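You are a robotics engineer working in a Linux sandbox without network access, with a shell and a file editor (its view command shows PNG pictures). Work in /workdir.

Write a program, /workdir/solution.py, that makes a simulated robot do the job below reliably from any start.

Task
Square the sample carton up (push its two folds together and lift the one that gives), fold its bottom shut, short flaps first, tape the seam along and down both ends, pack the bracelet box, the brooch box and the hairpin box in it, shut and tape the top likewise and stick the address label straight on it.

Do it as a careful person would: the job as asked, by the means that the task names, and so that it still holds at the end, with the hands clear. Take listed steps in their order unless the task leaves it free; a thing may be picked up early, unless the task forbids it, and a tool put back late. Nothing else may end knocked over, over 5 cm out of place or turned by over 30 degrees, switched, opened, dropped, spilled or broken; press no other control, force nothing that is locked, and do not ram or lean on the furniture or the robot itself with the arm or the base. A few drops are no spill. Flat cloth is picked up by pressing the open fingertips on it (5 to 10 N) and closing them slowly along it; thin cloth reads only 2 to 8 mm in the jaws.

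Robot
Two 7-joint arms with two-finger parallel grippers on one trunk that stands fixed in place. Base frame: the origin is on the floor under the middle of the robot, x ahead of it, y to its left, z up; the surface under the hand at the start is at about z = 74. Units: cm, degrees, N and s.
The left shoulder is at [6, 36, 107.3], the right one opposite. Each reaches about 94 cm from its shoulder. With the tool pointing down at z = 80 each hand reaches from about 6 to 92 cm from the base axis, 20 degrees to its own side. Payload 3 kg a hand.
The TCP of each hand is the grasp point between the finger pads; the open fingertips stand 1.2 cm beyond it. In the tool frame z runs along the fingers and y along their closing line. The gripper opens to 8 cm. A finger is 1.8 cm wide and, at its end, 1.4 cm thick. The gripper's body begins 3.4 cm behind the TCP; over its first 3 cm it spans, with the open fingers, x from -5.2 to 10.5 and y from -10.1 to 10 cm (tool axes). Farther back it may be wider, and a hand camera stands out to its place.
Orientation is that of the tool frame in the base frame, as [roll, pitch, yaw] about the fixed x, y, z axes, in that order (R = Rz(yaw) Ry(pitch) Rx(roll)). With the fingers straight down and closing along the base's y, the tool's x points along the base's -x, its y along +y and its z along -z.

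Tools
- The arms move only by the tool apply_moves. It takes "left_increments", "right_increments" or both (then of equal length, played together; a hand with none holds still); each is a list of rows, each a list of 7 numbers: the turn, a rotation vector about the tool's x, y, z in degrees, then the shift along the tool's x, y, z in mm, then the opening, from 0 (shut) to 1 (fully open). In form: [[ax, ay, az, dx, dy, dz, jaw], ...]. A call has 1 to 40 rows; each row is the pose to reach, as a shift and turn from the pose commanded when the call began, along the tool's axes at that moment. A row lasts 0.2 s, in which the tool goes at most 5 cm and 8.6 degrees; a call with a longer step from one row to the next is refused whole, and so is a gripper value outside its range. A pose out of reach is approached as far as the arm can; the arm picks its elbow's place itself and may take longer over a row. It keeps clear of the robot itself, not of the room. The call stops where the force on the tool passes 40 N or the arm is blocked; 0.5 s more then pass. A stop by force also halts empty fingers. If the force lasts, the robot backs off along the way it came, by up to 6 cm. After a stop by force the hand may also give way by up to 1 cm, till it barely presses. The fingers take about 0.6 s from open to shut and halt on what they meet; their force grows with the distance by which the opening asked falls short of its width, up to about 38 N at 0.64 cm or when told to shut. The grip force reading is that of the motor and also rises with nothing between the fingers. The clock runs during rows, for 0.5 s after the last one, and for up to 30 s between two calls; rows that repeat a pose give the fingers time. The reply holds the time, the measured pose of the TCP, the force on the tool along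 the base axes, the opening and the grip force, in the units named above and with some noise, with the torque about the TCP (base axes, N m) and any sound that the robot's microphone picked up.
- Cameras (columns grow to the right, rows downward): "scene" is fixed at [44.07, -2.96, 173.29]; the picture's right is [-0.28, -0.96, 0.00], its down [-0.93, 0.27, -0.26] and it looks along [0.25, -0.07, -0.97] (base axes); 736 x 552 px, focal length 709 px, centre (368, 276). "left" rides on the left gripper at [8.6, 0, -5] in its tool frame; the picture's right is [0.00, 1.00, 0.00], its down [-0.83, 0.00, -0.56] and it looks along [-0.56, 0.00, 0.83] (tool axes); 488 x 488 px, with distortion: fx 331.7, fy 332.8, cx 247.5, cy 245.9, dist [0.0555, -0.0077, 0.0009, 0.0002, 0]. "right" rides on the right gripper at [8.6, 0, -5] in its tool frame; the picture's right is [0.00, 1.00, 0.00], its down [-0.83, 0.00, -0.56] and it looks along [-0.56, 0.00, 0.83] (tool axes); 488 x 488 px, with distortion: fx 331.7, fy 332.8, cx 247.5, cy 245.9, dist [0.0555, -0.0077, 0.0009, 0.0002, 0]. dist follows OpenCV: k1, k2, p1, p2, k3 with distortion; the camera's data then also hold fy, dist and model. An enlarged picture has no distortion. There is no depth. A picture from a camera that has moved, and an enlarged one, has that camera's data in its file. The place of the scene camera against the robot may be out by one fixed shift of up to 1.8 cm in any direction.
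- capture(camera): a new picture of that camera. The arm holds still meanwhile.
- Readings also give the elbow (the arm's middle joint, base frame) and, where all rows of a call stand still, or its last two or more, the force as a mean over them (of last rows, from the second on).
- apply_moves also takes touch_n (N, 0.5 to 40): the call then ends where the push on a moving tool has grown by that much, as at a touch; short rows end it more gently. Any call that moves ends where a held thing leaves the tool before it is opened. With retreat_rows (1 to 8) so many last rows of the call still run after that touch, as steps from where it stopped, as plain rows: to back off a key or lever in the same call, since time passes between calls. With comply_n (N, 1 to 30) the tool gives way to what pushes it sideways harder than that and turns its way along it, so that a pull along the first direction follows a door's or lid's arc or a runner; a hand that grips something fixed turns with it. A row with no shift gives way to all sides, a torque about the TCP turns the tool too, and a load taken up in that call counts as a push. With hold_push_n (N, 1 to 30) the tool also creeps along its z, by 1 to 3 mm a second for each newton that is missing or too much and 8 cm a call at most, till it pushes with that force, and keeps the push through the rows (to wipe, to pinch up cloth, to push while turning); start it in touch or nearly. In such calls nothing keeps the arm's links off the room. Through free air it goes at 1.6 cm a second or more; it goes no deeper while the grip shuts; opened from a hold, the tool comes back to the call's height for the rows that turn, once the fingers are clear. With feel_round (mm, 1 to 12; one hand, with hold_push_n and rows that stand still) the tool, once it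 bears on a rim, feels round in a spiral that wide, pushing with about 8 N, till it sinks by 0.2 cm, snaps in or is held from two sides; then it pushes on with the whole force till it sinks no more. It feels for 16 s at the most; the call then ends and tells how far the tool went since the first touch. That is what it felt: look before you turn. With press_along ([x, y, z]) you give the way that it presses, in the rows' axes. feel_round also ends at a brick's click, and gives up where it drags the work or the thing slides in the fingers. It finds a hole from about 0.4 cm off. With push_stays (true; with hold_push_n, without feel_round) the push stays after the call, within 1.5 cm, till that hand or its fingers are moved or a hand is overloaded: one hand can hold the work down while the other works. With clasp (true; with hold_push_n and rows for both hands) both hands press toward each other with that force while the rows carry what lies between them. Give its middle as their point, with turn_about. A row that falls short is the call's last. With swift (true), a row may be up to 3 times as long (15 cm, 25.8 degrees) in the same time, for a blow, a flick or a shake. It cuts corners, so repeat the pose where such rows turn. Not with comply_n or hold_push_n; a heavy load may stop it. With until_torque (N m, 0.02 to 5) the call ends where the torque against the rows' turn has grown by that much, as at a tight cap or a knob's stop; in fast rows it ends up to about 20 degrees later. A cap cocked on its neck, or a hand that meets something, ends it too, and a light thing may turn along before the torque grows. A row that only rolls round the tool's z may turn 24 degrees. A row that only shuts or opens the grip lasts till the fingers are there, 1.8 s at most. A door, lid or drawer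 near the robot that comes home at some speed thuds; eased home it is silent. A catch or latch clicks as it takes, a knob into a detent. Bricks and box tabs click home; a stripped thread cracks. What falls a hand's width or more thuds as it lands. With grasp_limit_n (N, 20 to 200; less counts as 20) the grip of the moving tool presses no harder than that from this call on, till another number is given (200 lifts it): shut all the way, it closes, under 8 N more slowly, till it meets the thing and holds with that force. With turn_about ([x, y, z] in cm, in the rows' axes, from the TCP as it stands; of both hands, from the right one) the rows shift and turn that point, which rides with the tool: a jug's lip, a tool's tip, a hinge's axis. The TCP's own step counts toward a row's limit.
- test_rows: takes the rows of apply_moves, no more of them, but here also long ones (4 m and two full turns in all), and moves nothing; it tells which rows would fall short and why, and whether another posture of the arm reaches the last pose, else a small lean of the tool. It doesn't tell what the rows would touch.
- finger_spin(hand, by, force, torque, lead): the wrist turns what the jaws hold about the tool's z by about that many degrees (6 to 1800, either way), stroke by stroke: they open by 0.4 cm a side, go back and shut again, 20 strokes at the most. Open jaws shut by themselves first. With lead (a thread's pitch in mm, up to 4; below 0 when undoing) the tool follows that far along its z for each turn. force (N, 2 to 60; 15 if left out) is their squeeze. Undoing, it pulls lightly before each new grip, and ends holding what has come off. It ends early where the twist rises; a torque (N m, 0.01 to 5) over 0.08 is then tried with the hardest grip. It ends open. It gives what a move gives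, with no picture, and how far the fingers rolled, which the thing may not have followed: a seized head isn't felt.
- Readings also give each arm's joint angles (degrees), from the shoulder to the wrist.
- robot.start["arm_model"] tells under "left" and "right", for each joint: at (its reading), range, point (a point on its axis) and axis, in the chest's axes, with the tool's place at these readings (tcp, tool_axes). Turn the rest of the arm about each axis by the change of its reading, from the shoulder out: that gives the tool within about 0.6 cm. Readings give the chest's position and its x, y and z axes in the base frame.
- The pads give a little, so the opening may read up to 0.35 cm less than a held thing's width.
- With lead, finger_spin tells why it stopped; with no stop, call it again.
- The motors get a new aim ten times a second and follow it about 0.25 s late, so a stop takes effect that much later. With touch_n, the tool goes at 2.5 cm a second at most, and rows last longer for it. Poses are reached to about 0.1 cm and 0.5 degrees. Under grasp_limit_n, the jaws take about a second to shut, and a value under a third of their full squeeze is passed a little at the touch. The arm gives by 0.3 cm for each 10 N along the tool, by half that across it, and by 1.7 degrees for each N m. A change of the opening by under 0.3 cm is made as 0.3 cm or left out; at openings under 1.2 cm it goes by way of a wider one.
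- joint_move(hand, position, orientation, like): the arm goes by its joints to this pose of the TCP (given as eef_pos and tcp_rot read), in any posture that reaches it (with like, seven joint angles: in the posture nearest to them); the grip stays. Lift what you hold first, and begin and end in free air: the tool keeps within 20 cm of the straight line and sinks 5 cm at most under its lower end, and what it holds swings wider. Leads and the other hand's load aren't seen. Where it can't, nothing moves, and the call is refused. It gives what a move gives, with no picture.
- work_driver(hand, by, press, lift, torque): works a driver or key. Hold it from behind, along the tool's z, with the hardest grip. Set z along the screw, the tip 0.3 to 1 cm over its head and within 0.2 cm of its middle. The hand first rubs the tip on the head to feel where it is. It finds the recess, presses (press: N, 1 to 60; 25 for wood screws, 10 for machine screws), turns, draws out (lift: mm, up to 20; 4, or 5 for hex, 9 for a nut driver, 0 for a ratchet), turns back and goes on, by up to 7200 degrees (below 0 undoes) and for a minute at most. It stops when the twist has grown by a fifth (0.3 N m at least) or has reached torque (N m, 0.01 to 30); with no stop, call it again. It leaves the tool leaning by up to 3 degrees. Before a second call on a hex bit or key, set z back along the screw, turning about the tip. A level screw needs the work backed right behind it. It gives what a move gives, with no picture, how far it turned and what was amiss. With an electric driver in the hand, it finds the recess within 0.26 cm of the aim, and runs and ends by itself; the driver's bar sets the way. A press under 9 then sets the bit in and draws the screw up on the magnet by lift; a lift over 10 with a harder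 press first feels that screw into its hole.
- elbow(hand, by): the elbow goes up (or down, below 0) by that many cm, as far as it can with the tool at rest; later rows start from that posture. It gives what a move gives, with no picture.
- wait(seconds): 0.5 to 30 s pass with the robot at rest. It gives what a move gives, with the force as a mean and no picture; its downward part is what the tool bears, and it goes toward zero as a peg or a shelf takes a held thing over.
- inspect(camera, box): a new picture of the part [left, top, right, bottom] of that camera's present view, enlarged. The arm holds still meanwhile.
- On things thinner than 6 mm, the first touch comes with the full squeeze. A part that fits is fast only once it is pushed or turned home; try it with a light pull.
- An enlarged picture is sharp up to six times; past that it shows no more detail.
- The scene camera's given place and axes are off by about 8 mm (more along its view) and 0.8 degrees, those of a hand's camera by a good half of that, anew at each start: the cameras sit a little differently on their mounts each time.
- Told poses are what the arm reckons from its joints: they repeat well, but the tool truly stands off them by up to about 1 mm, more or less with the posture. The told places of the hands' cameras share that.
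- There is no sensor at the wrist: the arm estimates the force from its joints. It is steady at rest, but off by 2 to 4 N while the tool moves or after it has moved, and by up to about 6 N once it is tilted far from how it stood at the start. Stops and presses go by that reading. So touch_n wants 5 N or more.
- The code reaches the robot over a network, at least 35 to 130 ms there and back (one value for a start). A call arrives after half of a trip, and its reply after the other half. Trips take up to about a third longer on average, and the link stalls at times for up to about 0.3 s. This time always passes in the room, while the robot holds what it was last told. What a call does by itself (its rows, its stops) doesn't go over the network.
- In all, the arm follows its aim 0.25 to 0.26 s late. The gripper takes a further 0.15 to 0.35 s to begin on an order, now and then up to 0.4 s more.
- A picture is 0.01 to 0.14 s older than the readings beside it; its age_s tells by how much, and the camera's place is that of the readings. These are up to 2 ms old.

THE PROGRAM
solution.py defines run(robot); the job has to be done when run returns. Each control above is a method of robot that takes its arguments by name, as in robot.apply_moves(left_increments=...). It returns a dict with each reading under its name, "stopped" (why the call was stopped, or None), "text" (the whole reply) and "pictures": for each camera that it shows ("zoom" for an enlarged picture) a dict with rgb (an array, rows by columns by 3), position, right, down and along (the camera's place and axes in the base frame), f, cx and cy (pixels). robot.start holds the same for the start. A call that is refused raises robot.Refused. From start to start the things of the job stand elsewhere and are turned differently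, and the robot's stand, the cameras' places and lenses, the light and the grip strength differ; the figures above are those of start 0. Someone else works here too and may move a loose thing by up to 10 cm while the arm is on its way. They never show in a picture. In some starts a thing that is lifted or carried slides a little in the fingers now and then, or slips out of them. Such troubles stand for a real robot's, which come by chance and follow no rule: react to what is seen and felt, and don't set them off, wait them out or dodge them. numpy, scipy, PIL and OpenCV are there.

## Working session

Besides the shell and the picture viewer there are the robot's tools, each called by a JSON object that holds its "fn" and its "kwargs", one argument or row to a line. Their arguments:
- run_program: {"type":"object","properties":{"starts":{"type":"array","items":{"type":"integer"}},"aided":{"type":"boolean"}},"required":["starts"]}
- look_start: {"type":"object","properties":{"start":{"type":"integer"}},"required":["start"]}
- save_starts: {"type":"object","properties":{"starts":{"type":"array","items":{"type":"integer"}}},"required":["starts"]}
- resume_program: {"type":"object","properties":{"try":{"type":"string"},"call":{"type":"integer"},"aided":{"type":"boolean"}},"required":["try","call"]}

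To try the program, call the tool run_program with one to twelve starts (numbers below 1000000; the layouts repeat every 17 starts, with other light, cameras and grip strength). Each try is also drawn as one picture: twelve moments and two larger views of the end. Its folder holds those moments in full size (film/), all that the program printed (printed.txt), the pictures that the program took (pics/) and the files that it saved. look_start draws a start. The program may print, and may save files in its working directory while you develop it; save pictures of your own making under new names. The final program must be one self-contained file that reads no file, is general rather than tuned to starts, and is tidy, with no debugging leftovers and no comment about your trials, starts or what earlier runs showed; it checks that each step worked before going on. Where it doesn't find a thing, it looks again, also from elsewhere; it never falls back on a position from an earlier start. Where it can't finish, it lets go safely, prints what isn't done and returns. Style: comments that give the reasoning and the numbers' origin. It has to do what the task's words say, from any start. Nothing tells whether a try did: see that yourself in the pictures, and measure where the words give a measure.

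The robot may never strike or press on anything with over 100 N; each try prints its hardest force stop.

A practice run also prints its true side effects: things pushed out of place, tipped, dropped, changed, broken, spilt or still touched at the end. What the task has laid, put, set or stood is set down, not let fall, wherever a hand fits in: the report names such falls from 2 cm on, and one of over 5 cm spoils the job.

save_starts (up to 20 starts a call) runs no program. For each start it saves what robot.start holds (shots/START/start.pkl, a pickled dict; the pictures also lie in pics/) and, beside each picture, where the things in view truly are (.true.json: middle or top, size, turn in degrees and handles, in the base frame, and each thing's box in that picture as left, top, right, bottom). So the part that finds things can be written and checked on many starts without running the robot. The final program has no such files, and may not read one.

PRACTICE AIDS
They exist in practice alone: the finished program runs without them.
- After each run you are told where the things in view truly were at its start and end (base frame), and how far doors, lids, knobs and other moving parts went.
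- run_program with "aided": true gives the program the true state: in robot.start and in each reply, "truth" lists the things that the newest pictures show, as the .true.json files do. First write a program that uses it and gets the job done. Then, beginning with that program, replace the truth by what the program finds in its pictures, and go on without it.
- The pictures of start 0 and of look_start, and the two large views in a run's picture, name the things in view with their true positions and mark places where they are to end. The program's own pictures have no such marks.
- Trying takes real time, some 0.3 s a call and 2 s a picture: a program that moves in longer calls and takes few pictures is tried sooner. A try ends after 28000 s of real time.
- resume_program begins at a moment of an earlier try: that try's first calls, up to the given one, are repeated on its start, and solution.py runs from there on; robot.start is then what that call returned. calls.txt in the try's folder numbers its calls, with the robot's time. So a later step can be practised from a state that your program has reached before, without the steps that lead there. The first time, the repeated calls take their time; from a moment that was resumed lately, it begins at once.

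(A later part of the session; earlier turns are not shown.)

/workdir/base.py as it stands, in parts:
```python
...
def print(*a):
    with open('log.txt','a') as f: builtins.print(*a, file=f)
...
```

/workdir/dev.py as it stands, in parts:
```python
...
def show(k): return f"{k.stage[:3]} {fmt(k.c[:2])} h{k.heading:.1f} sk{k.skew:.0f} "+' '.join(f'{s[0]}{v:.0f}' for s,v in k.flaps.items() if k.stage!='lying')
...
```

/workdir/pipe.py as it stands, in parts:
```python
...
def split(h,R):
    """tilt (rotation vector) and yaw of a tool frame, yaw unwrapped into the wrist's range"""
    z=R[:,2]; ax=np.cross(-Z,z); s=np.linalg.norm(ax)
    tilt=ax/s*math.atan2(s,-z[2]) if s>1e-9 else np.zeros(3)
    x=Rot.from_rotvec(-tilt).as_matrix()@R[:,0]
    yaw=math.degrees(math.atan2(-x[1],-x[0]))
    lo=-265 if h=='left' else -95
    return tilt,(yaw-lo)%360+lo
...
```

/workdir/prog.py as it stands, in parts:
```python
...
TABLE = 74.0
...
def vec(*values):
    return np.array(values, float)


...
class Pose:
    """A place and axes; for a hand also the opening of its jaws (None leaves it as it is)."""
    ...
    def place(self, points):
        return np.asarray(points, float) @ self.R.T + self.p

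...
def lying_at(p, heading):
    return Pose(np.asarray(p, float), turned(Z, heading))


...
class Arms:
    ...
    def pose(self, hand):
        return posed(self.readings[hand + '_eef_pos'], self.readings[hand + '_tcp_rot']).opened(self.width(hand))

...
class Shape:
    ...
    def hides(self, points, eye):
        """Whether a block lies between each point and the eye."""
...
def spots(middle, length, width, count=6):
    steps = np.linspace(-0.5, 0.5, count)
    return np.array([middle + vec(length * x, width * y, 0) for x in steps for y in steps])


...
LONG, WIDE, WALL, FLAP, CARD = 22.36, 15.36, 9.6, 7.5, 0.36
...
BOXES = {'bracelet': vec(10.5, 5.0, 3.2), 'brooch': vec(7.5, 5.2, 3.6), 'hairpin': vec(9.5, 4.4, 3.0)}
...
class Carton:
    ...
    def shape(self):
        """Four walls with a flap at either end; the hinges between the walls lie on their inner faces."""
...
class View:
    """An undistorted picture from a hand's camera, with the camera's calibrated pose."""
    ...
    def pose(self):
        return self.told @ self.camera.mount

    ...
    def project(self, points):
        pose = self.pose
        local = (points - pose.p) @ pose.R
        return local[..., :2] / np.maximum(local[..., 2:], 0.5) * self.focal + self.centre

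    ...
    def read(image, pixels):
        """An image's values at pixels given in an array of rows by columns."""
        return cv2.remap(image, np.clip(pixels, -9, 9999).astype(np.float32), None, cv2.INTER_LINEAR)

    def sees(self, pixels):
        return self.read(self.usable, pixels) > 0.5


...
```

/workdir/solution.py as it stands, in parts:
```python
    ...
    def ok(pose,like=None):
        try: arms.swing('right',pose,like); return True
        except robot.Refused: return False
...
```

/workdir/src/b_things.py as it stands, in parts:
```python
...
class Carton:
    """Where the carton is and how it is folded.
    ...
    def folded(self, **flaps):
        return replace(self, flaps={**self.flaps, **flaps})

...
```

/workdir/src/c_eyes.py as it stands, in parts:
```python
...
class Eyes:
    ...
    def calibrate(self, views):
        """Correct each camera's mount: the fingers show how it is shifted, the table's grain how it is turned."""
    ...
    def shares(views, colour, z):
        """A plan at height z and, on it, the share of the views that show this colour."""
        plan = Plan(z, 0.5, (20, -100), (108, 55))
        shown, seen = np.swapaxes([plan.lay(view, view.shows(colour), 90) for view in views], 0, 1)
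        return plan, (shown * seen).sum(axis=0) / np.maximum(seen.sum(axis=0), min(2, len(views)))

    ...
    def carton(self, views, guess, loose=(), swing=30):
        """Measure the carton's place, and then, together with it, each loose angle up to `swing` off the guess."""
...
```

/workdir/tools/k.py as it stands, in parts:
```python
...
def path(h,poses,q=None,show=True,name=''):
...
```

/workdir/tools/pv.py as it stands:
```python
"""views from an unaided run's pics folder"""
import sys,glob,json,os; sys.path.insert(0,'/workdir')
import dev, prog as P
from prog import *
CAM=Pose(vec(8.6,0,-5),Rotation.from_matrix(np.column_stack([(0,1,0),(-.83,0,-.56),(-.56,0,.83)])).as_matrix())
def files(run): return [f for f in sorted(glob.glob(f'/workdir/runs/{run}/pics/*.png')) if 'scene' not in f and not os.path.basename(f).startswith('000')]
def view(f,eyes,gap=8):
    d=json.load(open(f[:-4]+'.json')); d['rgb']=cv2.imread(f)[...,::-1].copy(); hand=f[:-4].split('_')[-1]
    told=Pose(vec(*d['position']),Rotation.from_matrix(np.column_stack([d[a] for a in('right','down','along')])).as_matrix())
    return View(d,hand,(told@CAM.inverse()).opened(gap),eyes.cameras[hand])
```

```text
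truly, at the start (base frame, cm): bracelet box middle [69.7, -5.2, 75.6], turned 139.0 degrees; sample carton inside top [70.3, -24.6, 81.8], turned -175.0 degrees; brooch box middle [55.0, -9.6, 75.8], turned 152.0 degrees; hairpin box middle [65.8, 8.3, 75.5], turned 34.0 degrees; address label middle [84.4, -2.1, 81.5], turned -84.0 degrees; sample carton back wall middle [55.8, -30.1, 75.1], turned to 178.0 degrees (shut 90.0, open 0.0); sample carton back top flap middle [56.5, -38.7, 75.1], turned to 0.0 degrees (shut 90.0, open 0.0); sample carton right top flap middle [53.0, -38.6, 74.4], turned to -0.0 degrees (shut 90.0, open 0.0); sample carton back bottom flap middle [55.0, -21.5, 75.1], turned to 0.0 degrees (shut 90.0, open 0.0); sample carton right bottom flap middle [51.6, -22.2, 74.4], turned to -0.0 degrees (shut 90.0, open 0.0); sample carton front top flap middle [71.4, -37.4, 74.2], turned to 0.0 degrees (shut 90.0, open 0.0); sample carton left wall middle [74.2, -28.5, 74.8], turned to 2.0 degrees (shut 90.0, open 0.0); sample carton left top flap middle [74.9, -36.7, 74.8], turned to 0.0 degrees (shut 90.0, open 0.0); sample carton front bottom flap middle [70.0, -20.2, 74.2], turned to 0.0 degrees (shut 90.0, open 0.0); sample carton left bottom flap middle [73.5, -20.3, 74.8], turned to 0.0 degrees (shut 90.0, open 0.0); label feeder middle [87.0, -1.9, 77.7], turned -84.0 degrees
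truly, at the end (base frame, cm): sample carton middle [52.3, -10.7, 79.0], turned -59.0 degrees; address label middle [49.3, -13.3, 84.0], turned -149.0 degrees; sample carton right top flap middle [49.6, -21.3, 83.0], turned to 96.2 degrees (shut 90.0, open 0.0); sample carton right wall middle [51.7, -24.5, 79.0], turned to 87.4 degrees (shut 90.0, open 0.0); sample carton back top flap middle [42.7, -17.2, 83.8], turned to 90.4 degrees (shut 90.0, open 0.0); sample carton back wall middle [39.5, -19.2, 79.0], turned to 92.6 degrees (shut 90.0, open 0.0); sample carton front top flap middle [49.0, -12.7, 83.8], turned to 90.4 degrees (shut 90.0, open 0.0); sample carton left top flap middle [42.2, -8.5, 83.0], turned to 95.6 degrees (shut 90.0, open 0.0); blue tape gun middle [65.5, -68.9, 76.9], turned 15.0 degrees
truly, parts that move: sample carton back wall turns from 90 (shut) to 0 (open) degrees: 178 at the start, 72.5 to 178 on the way, 92.6 at the end; sample carton back top flap turns from 90 (shut) to 0 (open) degrees: 0 at the start, -149.4 to 90.5 on the way, 90.4 at the end; sample carton right top flap turns from 90 (shut) to 0 (open) degrees: -0 at the start, -0 to 156.7 on the way, 96.2 at the end; sample carton back bottom flap turns from 90 (shut) to 0 (open) degrees: 0 at the start, -7 to 90.5 on the way, 90 at the end; sample carton right bottom flap turns from 90 (shut) to 0 (open) degrees: -0 at the start, -0 to 160.1 on the way, 89.8 at the end; sample carton front top flap turns from 90 (shut) to 0 (open) degrees: 0 at the start, -139.6 to 90.5 on the way, 90.4 at the end; sample carton left wall turns from 90 (shut) to 0 (open) degrees: 2 at the start, 2 to 107.5 on the way, 87.4 at the end; sample carton left top flap turns from 90 (shut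) to 0 (open) degrees: 0 at the start, -1.1 to 156.4 on the way, 95.6 at the end
Setback: stopped in row 12 (right hand): the held thing left the tool; the commanded pose is now the measured one
The carton is packed, taped and labelled.

start 173: the program ran to its end; ended at 1141 s after 495 calls; force stops 1, the hardest at 46 N; side effects: none; picture: runs/126_start173/film.png
truly, at the start (base frame, cm): bracelet box middle [73.4, -12.1, 75.6], turned -14.0 degrees; sample carton inside top [68.6, -31.8, 81.8], turned -86.0 degrees; brooch box middle [63.6, -8.8, 75.8], turned 126.0 degrees; hairpin box middle [69.7, 8.7, 75.5], turned -90.0 degrees; address label middle [84.8, -0.9, 81.5], turned -92.0 degrees; sample carton left bottom flap middle [64.3, -28.5, 74.8], turned to 0.0 degrees (shut 90.0, open 0.0); sample carton front bottom flap middle [64.2, -32.1, 74.2], turned to 0.0 degrees (shut 90.0, open 0.0); sample carton back bottom flap middle [65.1, -47.0, 75.1], turned to 0.0 degrees (shut 90.0, open 0.0); sample carton right bottom flap middle [65.7, -50.5, 74.4], turned to -0.0 degrees (shut 90.0, open 0.0); sample carton left wall middle [72.5, -28.0, 74.8], turned to 2.0 degrees (shut 90.0, open 0.0); sample carton back wall middle [73.7, -46.5, 75.1], turned to 178.0 degrees (shut 90.0, open 0.0); label feeder middle [87.4, -1.0, 77.7], turned -92.0 degrees; sample carton left top flap middle [80.8, -27.5, 74.8], turned to 0.0 degrees (shut 90.0, open 0.0)
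truly, at the end (base frame, cm): sample carton middle [54.3, -10.9, 79.0], turned -58.0 degrees; address label middle [51.2, -13.3, 84.0], turned -148.0 degrees; sample carton right top flap middle [51.7, -21.6, 83.0], turned to 96.5 degrees (shut 90.0, open 0.0); sample carton right wall middle [53.8, -24.7, 79.0], turned to 87.4 degrees (shut 90.0, open 0.0); sample carton back top flap middle [44.8, -17.5, 83.8], turned to 90.4 degrees (shut 90.0, open 0.0); sample carton back wall middle [41.6, -19.5, 79.0], turned to 92.6 degrees (shut 90.0, open 0.0); sample carton front top flap middle [51.1, -12.9, 83.8], turned to 90.4 degrees (shut 90.0, open 0.0); sample carton left top flap middle [44.2, -8.9, 83.1], turned to 95.1 degrees (shut 90.0, open 0.0)
truly, parts that move: sample carton left bottom flap turns from 90 (shut) to 0 (open) degrees: 0 at the start, 0 to 142.8 on the way, 89.7 at the end; sample carton front bottom flap turns from 90 (shut) to 0 (open) degrees: 0 at the start, -0.4 to 90.7 on the way, 90 at the end; sample carton back bottom flap turns from 90 (shut) to 0 (open) degrees: 0 at the start, -7.4 to 90.8 on the way, 90 at the end; sample carton right bottom flap turns from 90 (shut) to 0 (open) degrees: -0 at the start, -0 to 164.2 on the way, 89.9 at the end; sample carton left wall turns from 90 (shut) to 0 (open) degrees: 2 at the start, 2 to 107.2 on the way, 87.4 at the end; sample carton back wall turns from 90 (shut) to 0 (open) degrees: 178 at the start, 72.8 to 178 on the way, 92.6 at the end; sample carton left top flap turns from 90 (shut) to 0 (open) degrees: 0 at the start, -0.9 to 156.2 on the way, 95.1 at the end; sample carton right wall turns from 90 (shut) to 0 (open) degrees: 2 at the start, 2 to 107.2 on the way, 87.4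 at the end
Setback: stopped in row 6 (right hand): the force on the tool passed its limit at 46 N (the readings are from after the stop); the commanded pose is now the measured one
The carton is packed, taped and labelled.

start 174: the program ran to its end; ended at 995 s after 424 calls; force stops 0; side effects: none; picture: runs/126_start174/film.png
truly, at the start (base frame, cm): sample carton middle [66.5, -14.0, 74.2], turned -93.0 degrees; bracelet box middle [68.0, 6.8, 75.6], turned 150.0 degrees; sample carton inside top [62.3, -13.8, 81.8], turned -93.0 degrees; brooch box middle [51.8, 11.8, 75.8], turned -61.0 degrees; hairpin box middle [51.0, 26.4, 75.5], turned 151.0 degrees; address label middle [78.5, 17.6, 81.5], turned -98.0 degrees; sample carton back bottom flap middle [57.1, -28.5, 75.1], turned to 0.0 degrees (shut 90.0, open 0.0); sample carton back wall middle [65.7, -29.0, 75.1], turned to 178.0 degrees (shut 90.0, open 0.0); sample carton back top flap middle [74.3, -29.5, 75.1], turned to 0.0 degrees (shut 90.0, open 0.0); sample carton front bottom flap middle [57.9, -13.5, 74.2], turned to 0.0 degrees (shut 90.0, open 0.0); sample carton left bottom flap middle [58.5, -10.0, 74.8], turned to 0.0 degrees (shut 90.0, open 0.0); sample carton left wall middle [66.7, -10.5, 74.8], turned to 2.0 degrees (shut 90.0, open 0.0); blue tape gun middle [68.7, -51.2, 76.9], turned 13.0 degrees; sample carton front top flap middle [75.2, -14.5, 74.2], turned to 0.0 degrees (shut 90.0, open 0.0); sample carton left top flap middle [75.0, -11.0, 74.8], turned to 0.0 degrees (shut 90.0, open 0.0); leaflet middle [99.8, -21.3, 87.3], turned -91.0 degrees
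truly, at the end (base frame, cm): sample carton middle [61.2, -6.3, 79.0], turned -58.0 degrees; hairpin box middle [51.0, 26.4, 75.5], turned 151.0 degrees; address label middle [58.1, -8.5, 84.0], turned -148.0 degrees; sample carton right top flap middle [58.7, -17.0, 83.1], turned to 95.1 degrees (shut 90.0, open 0.0); sample carton back top flap middle [51.8, -13.0, 83.8], turned to 90.4 degrees (shut 90.0, open 0.0); blue tape gun middle [68.9, -51.0, 76.9], turned 14.0 degrees; sample carton right wall middle [60.8, -20.1, 79.0], turned to 87.4 degrees (shut 90.0, open 0.0); sample carton back wall middle [48.5, -15.0, 79.0], turned to 92.6 degrees (shut 90.0, open 0.0)
truly, parts that move: sample carton back bottom flap turns from 90 (shut) to 0 (open) degrees: 0 at the start, -7.1 to 90.6 on the way, 90 at the end; sample carton back wall turns from 90 (shut) to 0 (open) degrees: 178 at the start, 72.5 to 178 on the way, 92.6 at the end; sample carton back top flap turns from 90 (shut) to 0 (open) degrees: 0 at the start, -149 to 90.5 on the way, 90.4 at the end; sample carton front bottom flap turns from 90 (shut) to 0 (open) degrees: 0 at the start, -0.4 to 90.5 on the way, 90 at the end; sample carton left bottom flap turns from 90 (shut) to 0 (open) degrees: 0 at the start, 0 to 143.9 on the way, 89.7 at the end; sample carton left wall turns from 90 (shut) to 0 (open) degrees: 2 at the start, 2 to 107.5 on the way, 87.4 at the end; sample carton front top flap turns from 90 (shut) to 0 (open) degrees: 0 at the start, -139.5 to 90.5 on the way, 90.4 at the end; sample carton left top flap turns from 90 (shut) to 0 (open) degrees: 0 at the start, -0.9 to 156.5 on the way, 95.6 at the end
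Setback: the brooch box is not in the carton
The carton is packed, taped and labelled.

start 175: the program ran to its end; ended at 1115 s after 480 calls; force stops 0; side effects: none; picture: runs/126_start175/film.png
truly, at the start (base frame, cm): sample carton middle [62.5, -17.8, 74.2], turned -71.0 degrees; bracelet box middle [71.6, 7.7, 75.6], turned -147.0 degrees; sample carton inside top [58.5, -19.2, 81.8], turned -71.0 degrees; brooch box middle [57.3, 6.3, 75.8], turned -18.0 degrees; hairpin box middle [60.4, 27.7, 75.5], turned -96.0 degrees; address label middle [82.8, 13.3, 81.5], turned -93.0 degrees; sample carton front bottom flap middle [54.3, -20.7, 74.2], turned to 0.0 degrees (shut 90.0, open 0.0); sample carton left bottom flap middle [53.5, -17.2, 74.8], turned to 0.0 degrees (shut 90.0, open 0.0); sample carton left wall middle [61.3, -14.5, 74.8], turned to 2.0 degrees (shut 90.0, open 0.0); sample carton back wall middle [67.4, -32.0, 75.1], turned to 178.0 degrees (shut 90.0, open 0.0); sample carton back bottom flap middle [59.3, -34.8, 75.1], turned to 0.0 degrees (shut 90.0, open 0.0); sample carton front top flap middle [70.6, -15.0, 74.2], turned to 0.0 degrees (shut 90.0, open 0.0); sample carton left top flap middle [69.1, -11.8, 74.8], turned to 0.0 degrees (shut 90.0, open 0.0); sample carton right bottom flap middle [60.8, -38.0, 74.4], turned to -0.0 degrees (shut 90.0, open 0.0); sample carton right wall middle [68.6, -35.3, 74.4], turned to 2.0 degrees (shut 90.0, open 0.0); sample carton back top flap middle [75.6, -29.1, 75.1], turned to 0.0 degrees (shut 90.0, open 0.0)
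truly, at the end (base frame, cm): sample carton middle [61.1, -9.1, 79.0], turned -58.0 degrees; address label middle [57.9, -11.4, 84.0], turned -148.0 degrees; sample carton right top flap middle [58.6, -19.8, 83.0], turned to 96.1 degrees (shut 90.0, open 0.0); sample carton back top flap middle [51.7, -15.8, 83.8], turned to 90.4 degrees (shut 90.0, open 0.0); blue tape gun middle [65.4, -52.6, 76.9], turned -8.0 degrees; sample carton right wall middle [60.8, -22.9, 79.0], turned to 87.4 degrees (shut 90.0, open 0.0); sample carton back wall middle [48.5, -17.9, 79.0], turned to 92.6 degrees (shut 90.0, open 0.0); sample carton front top flap middle [57.9, -11.2, 83.8], turned to 90.4 degrees (shut 90.0, open 0.0)
truly, parts that move: sample carton front bottom flap turns from 90 (shut) to 0 (open) degrees: 0 at the start, -0.4 to 90.4 on the way, 90 at the end; sample carton left bottom flap turns from 90 (shut) to 0 (open) degrees: 0 at the start, 0 to 143.1 on the way, 89.7 at the end; sample carton left wall turns from 90 (shut) to 0 (open) degrees: 2 at the start, 2 to 107.3 on the way, 87.4 at the end; sample carton back wall turns from 90 (shut) to 0 (open) degrees: 178 at the start, 72.7 to 178 on the way, 92.6 at the end; sample carton back bottom flap turns from 90 (shut) to 0 (open) degrees: 0 at the start, -6.7 to 90.6 on the way, 90 at the end; sample carton front top flap turns from 90 (shut) to 0 (open) degrees: 0 at the start, -137.7 to 90.4 on the way, 90.4 at the end; sample carton left top flap turns from 90 (shut) to 0 (open) degrees: 0 at the start, -1 to 154.4 on the way, 94.4 at the end; sample carton right bottom flap turns from 90 (shut) to 0 (open) degrees: -0 at the start, -0 to 164.2 on the way, 89.7 at the end
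Setback: stopped in row 39 (left hand): the held thing left the tool; the commanded pose is now the measured one
The carton is packed, taped and labelled.

start 176: the program ran to its end; ended at 1475 s after 648 calls; force stops 0; side effects: none; picture: runs/126_start176/film.png
truly, at the start (base frame, cm): sample carton middle [71.0, -31.8, 74.2], turned -111.0 degrees; bracelet box middle [60.3, -10.1, 75.6], turned -139.0 degrees; sample carton inside top [67.1, -30.3, 81.8], turned -111.0 degrees; brooch box middle [48.7, -9.7, 75.8], turned -76.0 degrees; hairpin box middle [56.6, 13.1, 75.5], turned -44.0 degrees; address label middle [85.1, -2.9, 81.5], turned -95.0 degrees; sample carton back bottom flap middle [57.5, -42.6, 75.1], turned to 0.0 degrees (shut 90.0, open 0.0); sample carton back wall middle [65.5, -45.8, 75.1], turned to 178.0 degrees (shut 90.0, open 0.0); sample carton front bottom flap middle [63.0, -28.7, 74.2], turned to 0.0 degrees (shut 90.0, open 0.0); sample carton left bottom flap middle [64.6, -25.5, 74.8], turned to 0.0 degrees (shut 90.0, open 0.0); sample carton back top flap middle [73.6, -48.9, 75.1], turned to 0.0 degrees (shut 90.0, open 0.0); sample carton left wall middle [72.3, -28.5, 74.8], turned to 2.0 degrees (shut 90.0, open 0.0); label feeder middle [87.7, -3.2, 77.7], turned -95.0 degrees
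truly, at the end (base frame, cm): sample carton middle [51.6, -7.2, 79.0], turned -60.0 degrees; address label middle [48.5, -9.2, 84.0], turned -150.0 degrees; sample carton right top flap middle [48.6, -17.8, 83.0], turned to 95.8 degrees (shut 90.0, open 0.0); sample carton right wall middle [50.6, -21.0, 79.0], turned to 87.4 degrees (shut 90.0, open 0.0); sample carton back top flap middle [41.9, -13.4, 83.8], turned to 90.4 degrees (shut 90.0, open 0.0); sample carton back wall middle [38.6, -15.3, 79.0], turned to 92.6 degrees (shut 90.0, open 0.0); sample carton front top flap middle [48.3, -9.1, 83.8], turned to 90.4 degrees (shut 90.0, open 0.0)
truly, parts that move: sample carton back bottom flap turns from 90 (shut) to 0 (open) degrees: 0 at the start, -6.6 to 90.4 on the way, 90 at the end; sample carton back wall turns from 90 (shut) to 0 (open) degrees: 178 at the start, 72.3 to 178 on the way, 92.6 at the end; sample carton front bottom flap turns from 90 (shut) to 0 (open) degrees: 0 at the start, -0.4 to 90.3 on the way, 90 at the end; sample carton left bottom flap turns from 90 (shut) to 0 (open) degrees: 0 at the start, 0 to 142.1 on the way, 89.7 at the end; sample carton back top flap turns from 90 (shut) to 0 (open) degrees: 0 at the start, -149 to 90.5 on the way, 90.4 at the end; sample carton left wall turns from 90 (shut) to 0 (open) degrees: 2 at the start, 2 to 107.7 on the way, 87.4 at the end; sample carton right bottom flap turns from 90 (shut) to 0 (open) degrees: -0 at the start, -0 to 165.1 on the way, 89.7 at the end; sample carton right wall turns from 90 (shut) to 0 (open) degrees: 2 at the start, 2 to 107.7 on the way, 87.4 at the end
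Setback: stopped in row 12 (left hand): the held thing left the tool; the commanded pose is now the measured one
Setback: stopped in row 16 (left hand): the held thing left the tool; the commanded pose is now the measured one
Setback: stopped in row 9 (right hand): the held thing left the tool; the commanded pose is now the measured one
Setback: stopped in row 3 (right hand): the held thing left the tool; the commanded pose is now the measured one
The carton is packed, taped and labelled.

start 177: the program ran to its end; ended at 1080 s after 466 calls; force stops 0; side effects: none; picture: runs/126_start177/film.png
truly, at the start (base frame, cm): sample carton middle [76.2, -26.4, 74.2], turned -102.0 degrees; bracelet box middle [76.1, 2.2, 75.6], turned -4.0 degrees; sample carton inside top [72.1, -25.5, 81.8], turned -102.0 degrees; brooch box middle [81.3, 18.9, 75.8], turned 95.0 degrees; hairpin box middle [53.8, -6.1, 75.5], turned -114.0 degrees; address label middle [89.1, 1.3, 81.5], turned -115.0 degrees; sample carton back bottom flap middle [64.5, -39.2, 75.1], turned to 0.0 degrees (shut 90.0, open 0.0); sample carton front bottom flap middle [67.7, -24.6, 74.2], turned to 0.0 degrees (shut 90.0, open 0.0); sample carton left bottom flap middle [68.9, -21.2, 74.8], turned to 0.0 degrees (shut 90.0, open 0.0); sample carton back wall middle [72.9, -41.1, 75.1], turned to 178.0 degrees (shut 90.0, open 0.0); sample carton left wall middle [76.9, -23.0, 74.8], turned to 2.0 degrees (shut 90.0, open 0.0); sample carton back top flap middle [81.4, -42.9, 75.1], turned to 0.0 degrees (shut 90.0, open 0.0); sample carton front top flap middle [84.6, -28.3, 74.2], turned to 0.0 degrees (shut 90.0, open 0.0); sample carton left top flap middle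 [85.0, -24.8, 74.8], turned to 0.0 degrees (shut 90.0, open 0.0)
truly, at the end (base frame, cm): sample carton middle [61.0, -10.4, 79.0], turned -59.0 degrees; address label middle [57.8, -12.7, 84.0], turned -149.0 degrees; sample carton right top flap middle [58.3, -21.1, 83.0], turned to 96.5 degrees (shut 90.0, open 0.0); sample carton back top flap middle [51.4, -17.0, 83.8], turned to 90.4 degrees (shut 90.0, open 0.0); sample carton right wall middle [60.3, -24.3, 79.0], turned to 87.4 degrees (shut 90.0, open 0.0); sample carton back wall middle [48.2, -18.9, 79.0], turned to 92.6 degrees (shut 90.0, open 0.0); sample carton front top flap middle [57.7, -12.4, 83.8], turned to 90.4 degrees (shut 90.0, open 0.0); sample carton left top flap middle [50.9, -8.3, 83.1], turned to 94.8 degrees (shut 90.0, open 0.0)
truly, parts that move: sample carton back bottom flap turns from 90 (shut) to 0 (open) degrees: 0 at the start, -7 to 90.6 on the way, 90 at the end; sample carton front bottom flap turns from 90 (shut) to 0 (open) degrees: 0 at the start, -0.4 to 90.4 on the way, 90 at the end; sample carton left bottom flap turns from 90 (shut) to 0 (open) degrees: 0 at the start, 0 to 146.4 on the way, 89.7 at the end; sample carton back wall turns from 90 (shut) to 0 (open) degrees: 178 at the start, 72.8 to 178 on the way, 92.6 at the end; sample carton left wall turns from 90 (shut) to 0 (open) degrees: 2 at the start, 2 to 107.2 on the way, 87.4 at the end; sample carton back top flap turns from 90 (shut) to 0 (open) degrees: 0 at the start, -148 to 90.5 on the way, 90.4 at the end; sample carton front top flap turns from 90 (shut) to 0 (open) degrees: 0 at the start, -138.4 to 90.5 on the way, 90.4 at the end; sample carton left top flap turns from 90 (shut)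 to 0 (open) degrees: 0 at the start, -1 to 155.1 on the way, 94.8 at the end
Setback: the right camera could not be calibrated on the table
The carton is packed, taped and labelled.

start 178: the program ran to its end; ended at 1027 s after 440 calls; force stops 0; side effects: none; picture: runs/126_start178/film.png
truly, at the start (base frame, cm): sample carton middle [57.3, -29.7, 74.2], turned -55.0 degrees; bracelet box middle [47.2, -10.7, 75.6], turned 102.0 degrees; sample carton inside top [53.8, -32.1, 81.8], turned -55.0 degrees; brooch box middle [65.1, 2.0, 75.8], turned 123.0 degrees; hairpin box middle [50.5, -0.1, 75.5], turned 126.0 degrees; address label middle [77.3, 0.7, 81.5], turned -115.0 degrees; sample carton left bottom flap middle [48.5, -31.6, 74.8], turned to 0.0 degrees (shut 90.0, open 0.0); sample carton front bottom flap middle [50.2, -34.7, 74.2], turned to 0.0 degrees (shut 90.0, open 0.0); sample carton back bottom flap middle [58.7, -47.0, 75.1], turned to 0.0 degrees (shut 90.0, open 0.0); sample carton left wall middle [55.3, -26.9, 74.8], turned to 2.0 degrees (shut 90.0, open 0.0); sample carton right bottom flap middle [61.1, -49.6, 74.4], turned to -0.0 degrees (shut 90.0, open 0.0); label feeder middle [79.7, -0.4, 77.7], turned -115.0 degrees; sample carton back wall middle [65.8, -42.0, 75.1], turned to 178.0 degrees (shut 90.0, open 0.0); sample carton right wall middle [67.8, -44.9, 74.4], turned to 2.0 degrees (shut 90.0, open 0.0); sample carton left top flap middle [62.0, -22.1, 74.8], turned to 0.0 degrees (shut 90.0, open 0.0); sample carton front top flap middle [64.4, -24.8, 74.2], turned to 0.0 degrees (shut 90.0, open 0.0)
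truly, at the end (base frame, cm): sample carton middle [61.0, -11.2, 79.0], turned -59.0 degrees; address label middle [58.0, -13.8, 84.0], turned -149.0 degrees; sample carton right top flap middle [58.3, -21.8, 83.1], turned to 94.2 degrees (shut 90.0, open 0.0); sample carton back top flap middle [51.5, -17.7, 83.8], turned to 90.3 degrees (shut 90.0, open 0.0); sample carton right wall middle [60.4, -25.0, 79.0], turned to 87.4 degrees (shut 90.0, open 0.0); sample carton back wall middle [48.3, -19.7, 79.0], turned to 92.6 degrees (shut 90.0, open 0.0); sample carton front top flap middle [57.8, -13.2, 83.8], turned to 90.4 degrees (shut 90.0, open 0.0); sample carton back bottom flap middle [51.5, -17.7, 74.2], turned to 90.0 degrees (shut 90.0, open 0.0); sample carton left top flap middle [51.0, -9.0, 83.0], turned to 95.9 degrees (shut 90.0, open 0.0); blue tape gun middle [57.8, -73.7, 76.9], turned 6.0 degrees
truly, parts that move: sample carton left bottom flap turns from 90 (shut) to 0 (open) degrees: 0 at the start, 0 to 144.1 on the way, 89.7 at the end; sample carton front bottom flap turns from 90 (shut) to 0 (open) degrees: 0 at the start, -0.3 to 90.4 on the way, 90 at the end; sample carton back bottom flap turns from 90 (shut) to 0 (open) degrees: 0 at the start, -7.1 to 90.6 on the way, 90 at the end; sample carton left wall turns from 90 (shut) to 0 (open) degrees: 2 at the start, 2 to 106.9 on the way, 87.4 at the end; sample carton right bottom flap turns from 90 (shut) to 0 (open) degrees: -0 at the start, -0.1 to 162.4 on the way, 89.7 at the end; sample carton back wall turns from 90 (shut) to 0 (open) degrees: 178 at the start, 73.1 to 178 on the way, 92.6 at the end; sample carton right wall turns from 90 (shut) to 0 (open) degrees: 2 at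 the start, 2 to 106.9 on the way, 87.4 at the end; sample carton left top flap turns from 90 (shut) to 0 (open) degrees: 0 at the start, -1 to 157.6 on the way, 95.9 at the end
The carton is packed, taped and labelled.

start 179: the program ran to its end; ended at 954 s after 400 calls; force stops 0; side effects: none; picture: runs/126_start179/film.png
truly, at the start (base frame, cm): bracelet box middle [67.8, -0.3, 75.6], turned -85.0 degrees; sample carton inside top [72.3, -15.2, 81.8], turned -159.0 degrees; brooch box middle [64.7, 12.2, 75.8], turned 116.0 degrees; hairpin box middle [65.9, 22.2, 75.5], turned -113.0 degrees; address label middle [91.0, 11.4, 81.5], turned -78.0 degrees; sample carton back top flap middle [62.9, -32.5, 75.1], turned to 0.0 degrees (shut 90.0, open 0.0); sample carton back wall middle [59.8, -24.5, 75.1], turned to 178.0 degrees (shut 90.0, open 0.0); sample carton back bottom flap middle [56.7, -16.4, 75.1], turned to 0.0 degrees (shut 90.0, open 0.0); sample carton front top flap middle [76.9, -27.2, 74.2], turned to 0.0 degrees (shut 90.0, open 0.0); sample carton left top flap middle [80.0, -25.5, 74.8], turned to 0.0 degrees (shut 90.0, open 0.0); sample carton left wall middle [77.1, -17.8, 74.8], turned to 2.0 degrees (shut 90.0, open 0.0); sample carton front bottom flap middle [70.7, -11.0, 74.2], turned to 0.0 degrees (shut 90.0, open 0.0); sample carton left bottom flap middle [74.1, -10.2, 74.8], turned to 0.0 degrees (shut 90.0, open 0.0); label feeder middle [93.6, 12.0, 77.7], turned -78.0 degrees; blue tape gun middle [77.8, -54.1, 76.9], turned -3.0 degrees
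truly, at the end (base frame, cm): sample carton middle [61.1, -10.2, 79.0], turned -59.0 degrees; address label middle [57.8, -12.3, 84.0], turned -149.0 degrees; sample carton right top flap middle [58.5, -20.8, 82.9], turned to 97.1 degrees (shut 90.0, open 0.0); sample carton back top flap middle [51.6, -16.7, 83.8], turned to 90.4 degrees (shut 90.0, open 0.0); sample carton right wall middle [60.6, -24.0, 79.0], turned to 87.4 degrees (shut 90.0, open 0.0); sample carton back wall middle [48.4, -18.7, 79.0], turned to 92.6 degrees (shut 90.0, open 0.0); sample carton front top flap middle [57.9, -12.2, 83.8], turned to 90.4 degrees (shut 90.0, open 0.0); sample carton left top flap middle [51.0, -8.1, 83.2], turned to 93.7 degrees (shut 90.0, open 0.0)
truly, parts that move: sample carton back top flap turns from 90 (shut) to 0 (open) degrees: 0 at the start, -148.8 to 90.5 on the way, 90.4 at the end; sample carton back wall turns from 90 (shut) to 0 (open) degrees: 178 at the start, 73.4 to 178 on the way, 92.6 at the end; sample carton back bottom flap turns from 90 (shut) to 0 (open) degrees: 0 at the start, -7.2 to 90.7 on the way, 90 at the end; sample carton front top flap turns from 90 (shut) to 0 (open) degrees: 0 at the start, -139.8 to 90.4 on the way, 90.4 at the end; sample carton left top flap turns from 90 (shut) to 0 (open) degrees: 0 at the start, -0.9 to 154.1 on the way, 93.7 at the end; sample carton left wall turns from 90 (shut) to 0 (open) degrees: 2 at the start, 2 to 106.6 on the way, 87.4 at the end; sample carton front bottom flap turns from 90 (shut) to 0 (open) degrees: 0 at the start, -0.6 to 90.7 on the way, 90 at the end; sample carton left bottom flap turns from 90 (shut) to 0 (open) degrees: 0 at the start, 0 to 144.3 on the way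, 89.7 at the end
The carton is packed, taped and labelled.

start 180: the program ran to its end; ended at 951 s after 420 calls; force stops 0; side effects: none; picture: runs/126_start180/film.png
truly, at the start (base frame, cm): sample carton middle [64.6, -25.4, 74.2], turned -94.0 degrees; bracelet box middle [73.5, -1.5, 75.6], turned -75.0 degrees; sample carton inside top [60.4, -25.1, 81.8], turned -94.0 degrees; brooch box middle [65.2, 13.9, 75.8], turned -99.0 degrees; hairpin box middle [51.2, -7.2, 75.5], turned 92.0 degrees; address label middle [84.9, 8.6, 81.5], turned -89.0 degrees; sample carton back bottom flap middle [55.0, -39.7, 75.1], turned to 0.0 degrees (shut 90.0, open 0.0); sample carton front bottom flap middle [56.0, -24.8, 74.2], turned to 0.0 degrees (shut 90.0, open 0.0); sample carton left bottom flap middle [56.6, -21.3, 74.8], turned to 0.0 degrees (shut 90.0, open 0.0); sample carton right bottom flap middle [55.2, -43.3, 74.4], turned to -0.0 degrees (shut 90.0, open 0.0); sample carton back wall middle [63.6, -40.3, 75.1], turned to 178.0 degrees (shut 90.0, open 0.0); sample carton left wall middle [64.8, -21.9, 74.8], turned to 2.0 degrees (shut 90.0, open 0.0); sample carton right wall middle [63.4, -43.8, 74.4], turned to 2.0 degrees (shut 90.0, open 0.0); sample carton back top flap middle [72.2, -40.9, 75.1], turned to 0.0 degrees (shut 90.0, open 0.0); sample carton front top flap middle [73.2, -25.9, 74.2], turned to 0.0 degrees (shut 90.0, open 0.0); sample carton left top flap middle [73.1, -22.4, 74.8], turned to 0.0 degrees (shut 90.0, open 0.0)
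truly, at the end (base frame, cm): sample carton middle [60.7, -10.8, 79.0], turned -59.0 degrees; address label middle [57.4, -13.0, 84.0], turned -148.0 degrees; sample carton right top flap middle [58.1, -21.5, 82.9], turned to 97.5 degrees (shut 90.0, open 0.0); sample carton back top flap middle [51.2, -17.4, 83.8], turned to 90.4 degrees (shut 90.0, open 0.0); sample carton right wall middle [60.2, -24.7, 79.0], turned to 87.4 degrees (shut 90.0, open 0.0); blue tape gun middle [61.2, -59.3, 76.9], turned 15.0 degrees; sample carton back wall middle [48.0, -19.4, 79.0], turned to 92.6 degrees (shut 90.0, open 0.0); sample carton front top flap middle [57.5, -12.8, 83.8], turned to 90.5 degrees (shut 90.0, open 0.0); sample carton left top flap middle [50.6, -8.7, 83.0], turned to 96.0 degrees (shut 90.0, open 0.0)
truly, parts that move: sample carton back bottom flap turns from 90 (shut) to 0 (open) degrees: 0 at the start, -7.3 to 90.4 on the way, 90 at the end; sample carton front bottom flap turns from 90 (shut) to 0 (open) degrees: 0 at the start, -0.4 to 90.3 on the way, 90 at the end; sample carton left bottom flap turns from 90 (shut) to 0 (open) degrees: 0 at the start, 0 to 143.2 on the way, 89.7 at the end; sample carton right bottom flap turns from 90 (shut) to 0 (open) degrees: -0 at the start, -0 to 163.7 on the way, 89.7 at the end; sample carton back wall turns from 90 (shut) to 0 (open) degrees: 178 at the start, 73.5 to 178 on the way, 92.6 at the end; sample carton left wall turns from 90 (shut) to 0 (open) degrees: 2 at the start, 2 to 106.5 on the way, 87.4 at the end; sample carton right wall turns from 90 (shut) to 0 (open) degrees: 2 at the start, 2 to 106.5 on the way, 87.4 at the end; sample carton back top flap turns from 90 (shut) to 0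 (open) degrees: 0 at the start, -149.4 to 90.5 on the way, 90.4 at the end
The carton is packed, taped and labelled.
```

```bash
cd /workdir; mkdir -p keep; for s in 171 173 174 177; do tar czf keep/126_$s.tgz -C runs/126_start$s pics; done; ls -la keep; ls runs/126_start174/pics | grep png | tr '\n' ' '
```

```text
total 113356
drwxr-xr-x  2 agent agent     4096 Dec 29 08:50 .
drwxr-xr-x 11 agent agent     4096 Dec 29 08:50 ..
-rw-r--r--  1 agent agent 29283664 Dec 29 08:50 126_171.tgz
-rw-r--r--  1 agent agent 33082794 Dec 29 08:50 126_173.tgz
-rw-r--r--  1 agent agent 24486458 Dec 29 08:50 126_174.tgz
-rw-r--r--  1 agent agent 29205076 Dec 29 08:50 126_177.tgz
000_left.png 000_right.png 000_scene.png 005_left.png 006_right.png 011_left.png 012_right.png 015_left.png 016_right.png 023_left.png 025_left.png 036_left.png 042_left.png 045_left.png 056_left.png 061_right.png 072_right.png 077_left.png 078_right.png 097_left.png 098_right.png 116_left.png 117_right.png 146_left.png 147_right.png 162_left.png 163_right.png 176_left.png 184_right.png 188_right.png 202_left.png 203_right.png 215_right.png 234_right.png 240_left.png 241_right.png 255_left.png 256_right.png 266_left.png 267_right.png 269_right.png 273_left.png 275_left.png 281_left.png 282_right.png 287_left.png 297_left.png 298_right.png 301_left.png 302_right.png 305_left.png 306_right.png 309_left.png 310_right.png 313_left.png 314_right.png 318_left.png 319_right.png 323_left.png 324_right.png 326_right.png 330_left.png 332_left.png 337_left.png 338_right.png 344_left.png 360_left.png 361_right.png 374_left.png 381_right.png 385_right.png 399_left.png 400_right.png 411_right.png 429_right.png 435_left.png 436_right.png 441_left.png 447_right.png 471_left.png 472_right.png 
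```

View /workdir/runs/126_start174/film.png

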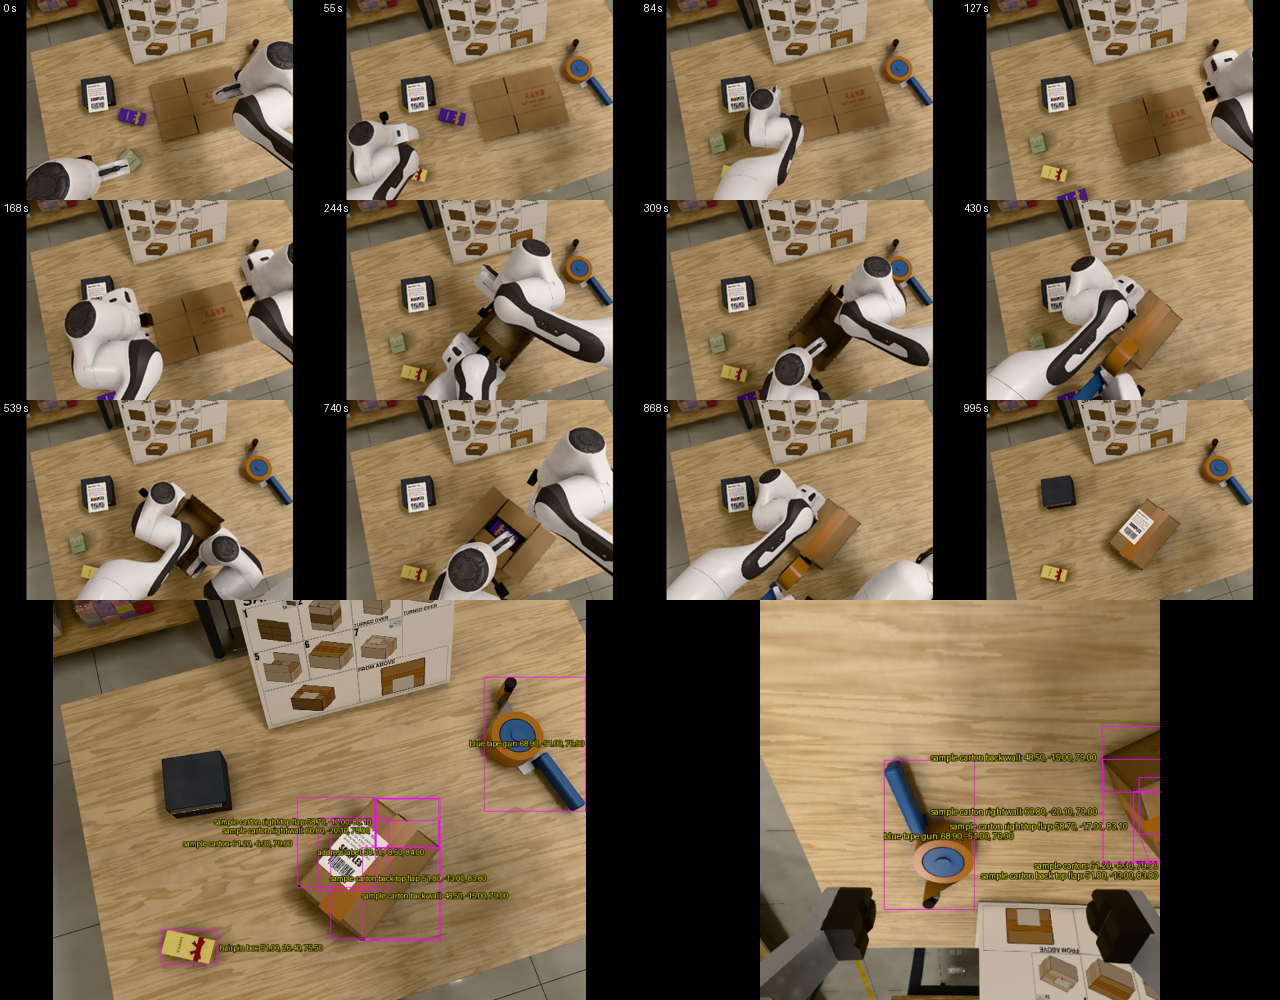

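```bash
cd /workdir; cat > /tmp/r174.py <<'E'
import sys; sys.path.insert(0,'/workdir/tools')
from pv import *
fs=files('126_start174'); F={os.path.basename(f)[:3]:f for f in fs}
e=Eyes(None); e.calibrate([view(f,e) for f in fs[:6]]); print({h:c.wood for h,c in e.cameras.items()})
k=Carton(vec(55,-10,0),-58,'upright',92.6).folded(near=-75,far=-75)
k=e.carton([view(F[n],e) for n in('323','324')],k); print(dev.show(k))
COL=np.uint8([(200,170,120),(140,100,60),(170,60,40),(255,140,0),(255,0,0),(255,255,255),(0,0,255),(130,0,200),(0,200,0),(255,255,0)])
rows=[[],[]]
for n,gap in(('287',5.7),('323',8),('324',8),('344',5.5)):
    v=view(F[n],e,gap); rows[0].append(cv2.resize(cv2.imread(F[n]),(360,360))); rows[1].append(cv2.resize(COL[v.colours][...,::-1],(360,360)))
    plan,_=e.shares([v],'brooch',TABLE+5); inside=(np.abs((plan.points-k.c)@np.column_stack([k.a,k.n]))<(LONG/2,WIDE/2)).all(axis=2)
    print(n,{c:round(float(e.shares([v],c,TABLE+5)[1][inside].sum()*.25),1) for c in BOXES})
cv2.imwrite('view/in174.png',np.vstack([np.hstack(r) for r in rows]))
E
python3 /tmp/r174.py
```

```text
{'left': array([ 0.16, -0.3 ], dtype=float32), 'right': array([ 0.15, -0.3 ], dtype=float32)}
upr [54.8 -10.8] h-59.8 sk93 l0 r0 n-75 f-75
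287 {'bracelet': 0.0, 'brooch': 11.7, 'hairpin': 21.2}
323 {'bracelet': 0.0, 'brooch': 30.6, 'hairpin': 7.0}
324 {'bracelet': 0.0, 'brooch': 5.2, 'hairpin': 32.0}
344 {'bracelet': 58.4, 'brooch': 2.4, 'hairpin': 5.1}
```

View /workdir/view/in174.png

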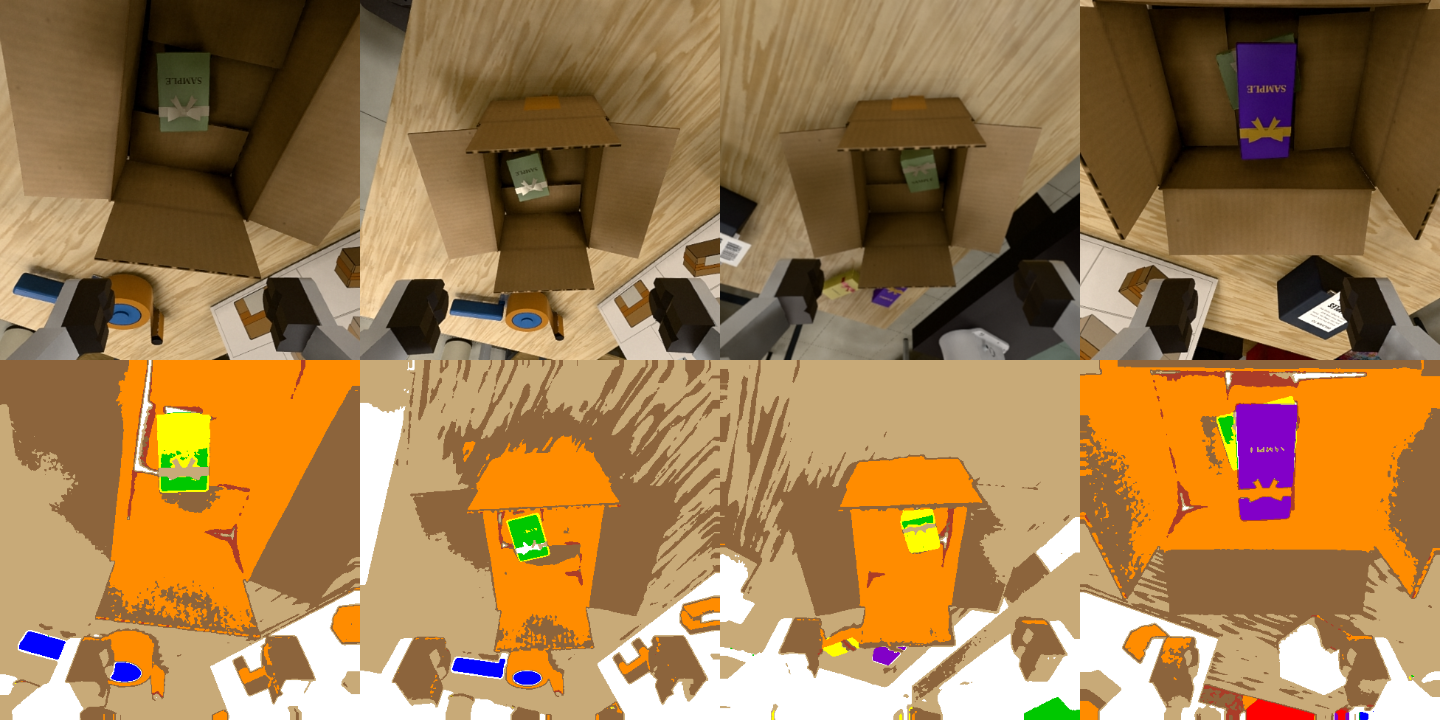

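```bash
cd /workdir; cat > tools/t_lids.py <<'E'
import sys,glob,pickle,os; sys.path.insert(0,'/workdir')
import dev, prog as P
from prog import *
def load(f):
    d=pickle.load(open(f,'rb')); cams=pickle.load(open(f.split('/looks')[0]+'/cameras.pk','rb'))
    return d,[View({**p,'rgb':cv2.imdecode(p['png'],1)},p['hand'],Pose(*p['tool']),cams[p['hand']]) for p in d['pictures']]
def one(f):
    d,V=load(f); k=d['carton']; out=[]
    for name in BOXES:
        t=d['truth'].get(name+' box')
        if not t: continue
        dd=vec(*t['centre'])-k.c
        if abs(dd@k.a)>11 or abs(dd@k.n)>7.5 or (name!='bracelet' and 'bracelet' in d['names'] and len(V)==1): continue
        b=lying_at(t['centre'],t['yaw']+90); pts=b.place(spots(BOXES[name][2]/2*Z,BOXES[name][0]-1.5,BOXES[name][1]-1.5,12))
        for v in V:
            px=v.project(pts)[None]; ok=v.sees(px)[0]&~k.shape().hides(pts,v.pose.p)
            if ok.sum()<20: continue
            s=np.median(v.read(v.shades,px)[0][ok],axis=0)
            out.append((name,f[5:17],d['names'],len(V),s[0]-np.median(v.shades[...,0]),*(s[1:]-v.camera.wood),ok.mean(),dd@k.a,dd@k.n,t['tilt']))
    return out
if __name__=='__main__':
    from multiprocessing import Pool
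    fs=sorted(sum([glob.glob(f'runs/{p}_start*/looks/*packed.pkl') for p in ('104','113','118')],[])); print(len(fs))
    R=sum(Pool(2).map(one,fs),[])
    for n in BOXES:
        A=np.array([r[4:] for r in R if r[0]==n]); print(n,len(A),'bright, r/g, b/g, visible, along, across, tilt')
        for q in (0,5,50,95,100): print('  ',q,np.percentile(A,q,axis=0))
    print([ (r[:4],np.round(r[-3:],1)) for r in R if r[3]==2][:12])
E
python3 tools/t_lids.py; grep -h "packed" runs/1{04,13,18}_start*/log.txt | grep -v "packed True" | head
```

```text
114
bracelet 33 bright, r/g, b/g, visible, along, across, tilt
   0 [-0.16  0.15  1.    1.   -0.19 -0.26  3.  ]
   5 [-0.02  0.19  1.02  1.   -0.16 -0.19  3.  ]
   50 [ 0.17  0.27  1.19  1.   -0.08 -0.07  5.  ]
   95 [ 0.33  0.69  1.73  1.   -0.02  0.14  6.  ]
   100 [0.38 0.93 2.03 1.   0.05 0.44 6.  ]
brooch 92 bright, r/g, b/g, visible, along, across, tilt
   0 [-0.13 -0.26 -0.14  1.    0.35 -2.56  3.  ]
   5 [-0.03 -0.23 -0.06  1.    0.47 -2.49  4.55]
   50 [ 0.14 -0.21 -0.01  1.    0.61 -2.32  8.  ]
   95 [ 0.27 -0.2   0.03  1.    0.91 -2.16 10.  ]
   100 [ 0.57 -0.19  0.04  1.    1.23 -2.04 13.  ]
hairpin 42 bright, r/g, b/g, visible, along, across, tilt
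   0 [-0.12 -0.06 -0.62  0.99 -0.94  2.71  0.  ]
   5 [-0.03 -0.05 -0.43  1.   -0.7   2.75  0.  ]
   50 [ 0.19 -0.05 -0.36  1.   -0.53  2.85  2.  ]
   95 [ 0.34 -0.04 -0.31  1.   -0.29  3.02  3.  ]
   100 [ 0.6  -0.04 -0.3   1.    0.29  3.07  3.  ]
[(('brooch', '104_start129', ['bracelet'], 2), array([ 0.5, -2.3,  9. ])), (('brooch', '104_start129', ['bracelet'], 2), array([ 0.5, -2.3,  9. ])), (('hairpin', '104_start129', ['bracelet'], 2), array([-0.4,  2.9,  0. ])), (('hairpin', '104_start129', ['bracelet'], 2), array([-0.4,  2.9,  0. ])), (('brooch', '113_start133', ['bracelet'], 2), array([ 0.7, -2.3,  7. ])), (('brooch', '113_start133', ['bracelet'], 2), array([ 0.7, -2.3,  7. ])), (('hairpin', '113_start133', ['bracelet'], 2), array([-0.5,  2.9,  3. ])), (('hairpin', '113_start133', ['bracelet'], 2), array([-0.5,  2.9,  3. ])), (('brooch', '118_start145', ['bracelet', 'hairpin'], 2), array([ 0.6, -2.3,  9. ])), (('brooch', '118_start145', ['bracelet', 'hairpin'], 2), array([ 0.6, -2.3,  9. ])), (('brooch', '118_start145', ['bracelet', 'hairpin'], 2), array([ 0.6, -2.3,  9. ])), (('brooch', '118_start145', ['bracelet', 'hairpin'], 2), array([ 0.6, -2.3,  9. ]))]
   packed False bracelet -48.0 14.0 75.6 60 0
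   packed False brooch -35.5 39.3 75.8 60 0
   packed False hairpin -34.1 18.7 75.5 -59 0
   packed False bracelet -34.1 5.3 75.6 57 0
   packed False bracelet -23.9 11.9 75.6 -71 0
   packed False bracelet -39.7 39.4 75.6 41 0
   packed False hairpin -20.1 49.2 75.5 18 0
   packed False bracelet -39.7 39.5 75.6 41 0
   packed False hairpin -20.0 49.2 75.5 18 0
   packed False bracelet -39.7 39.4 75.6 41 0
```

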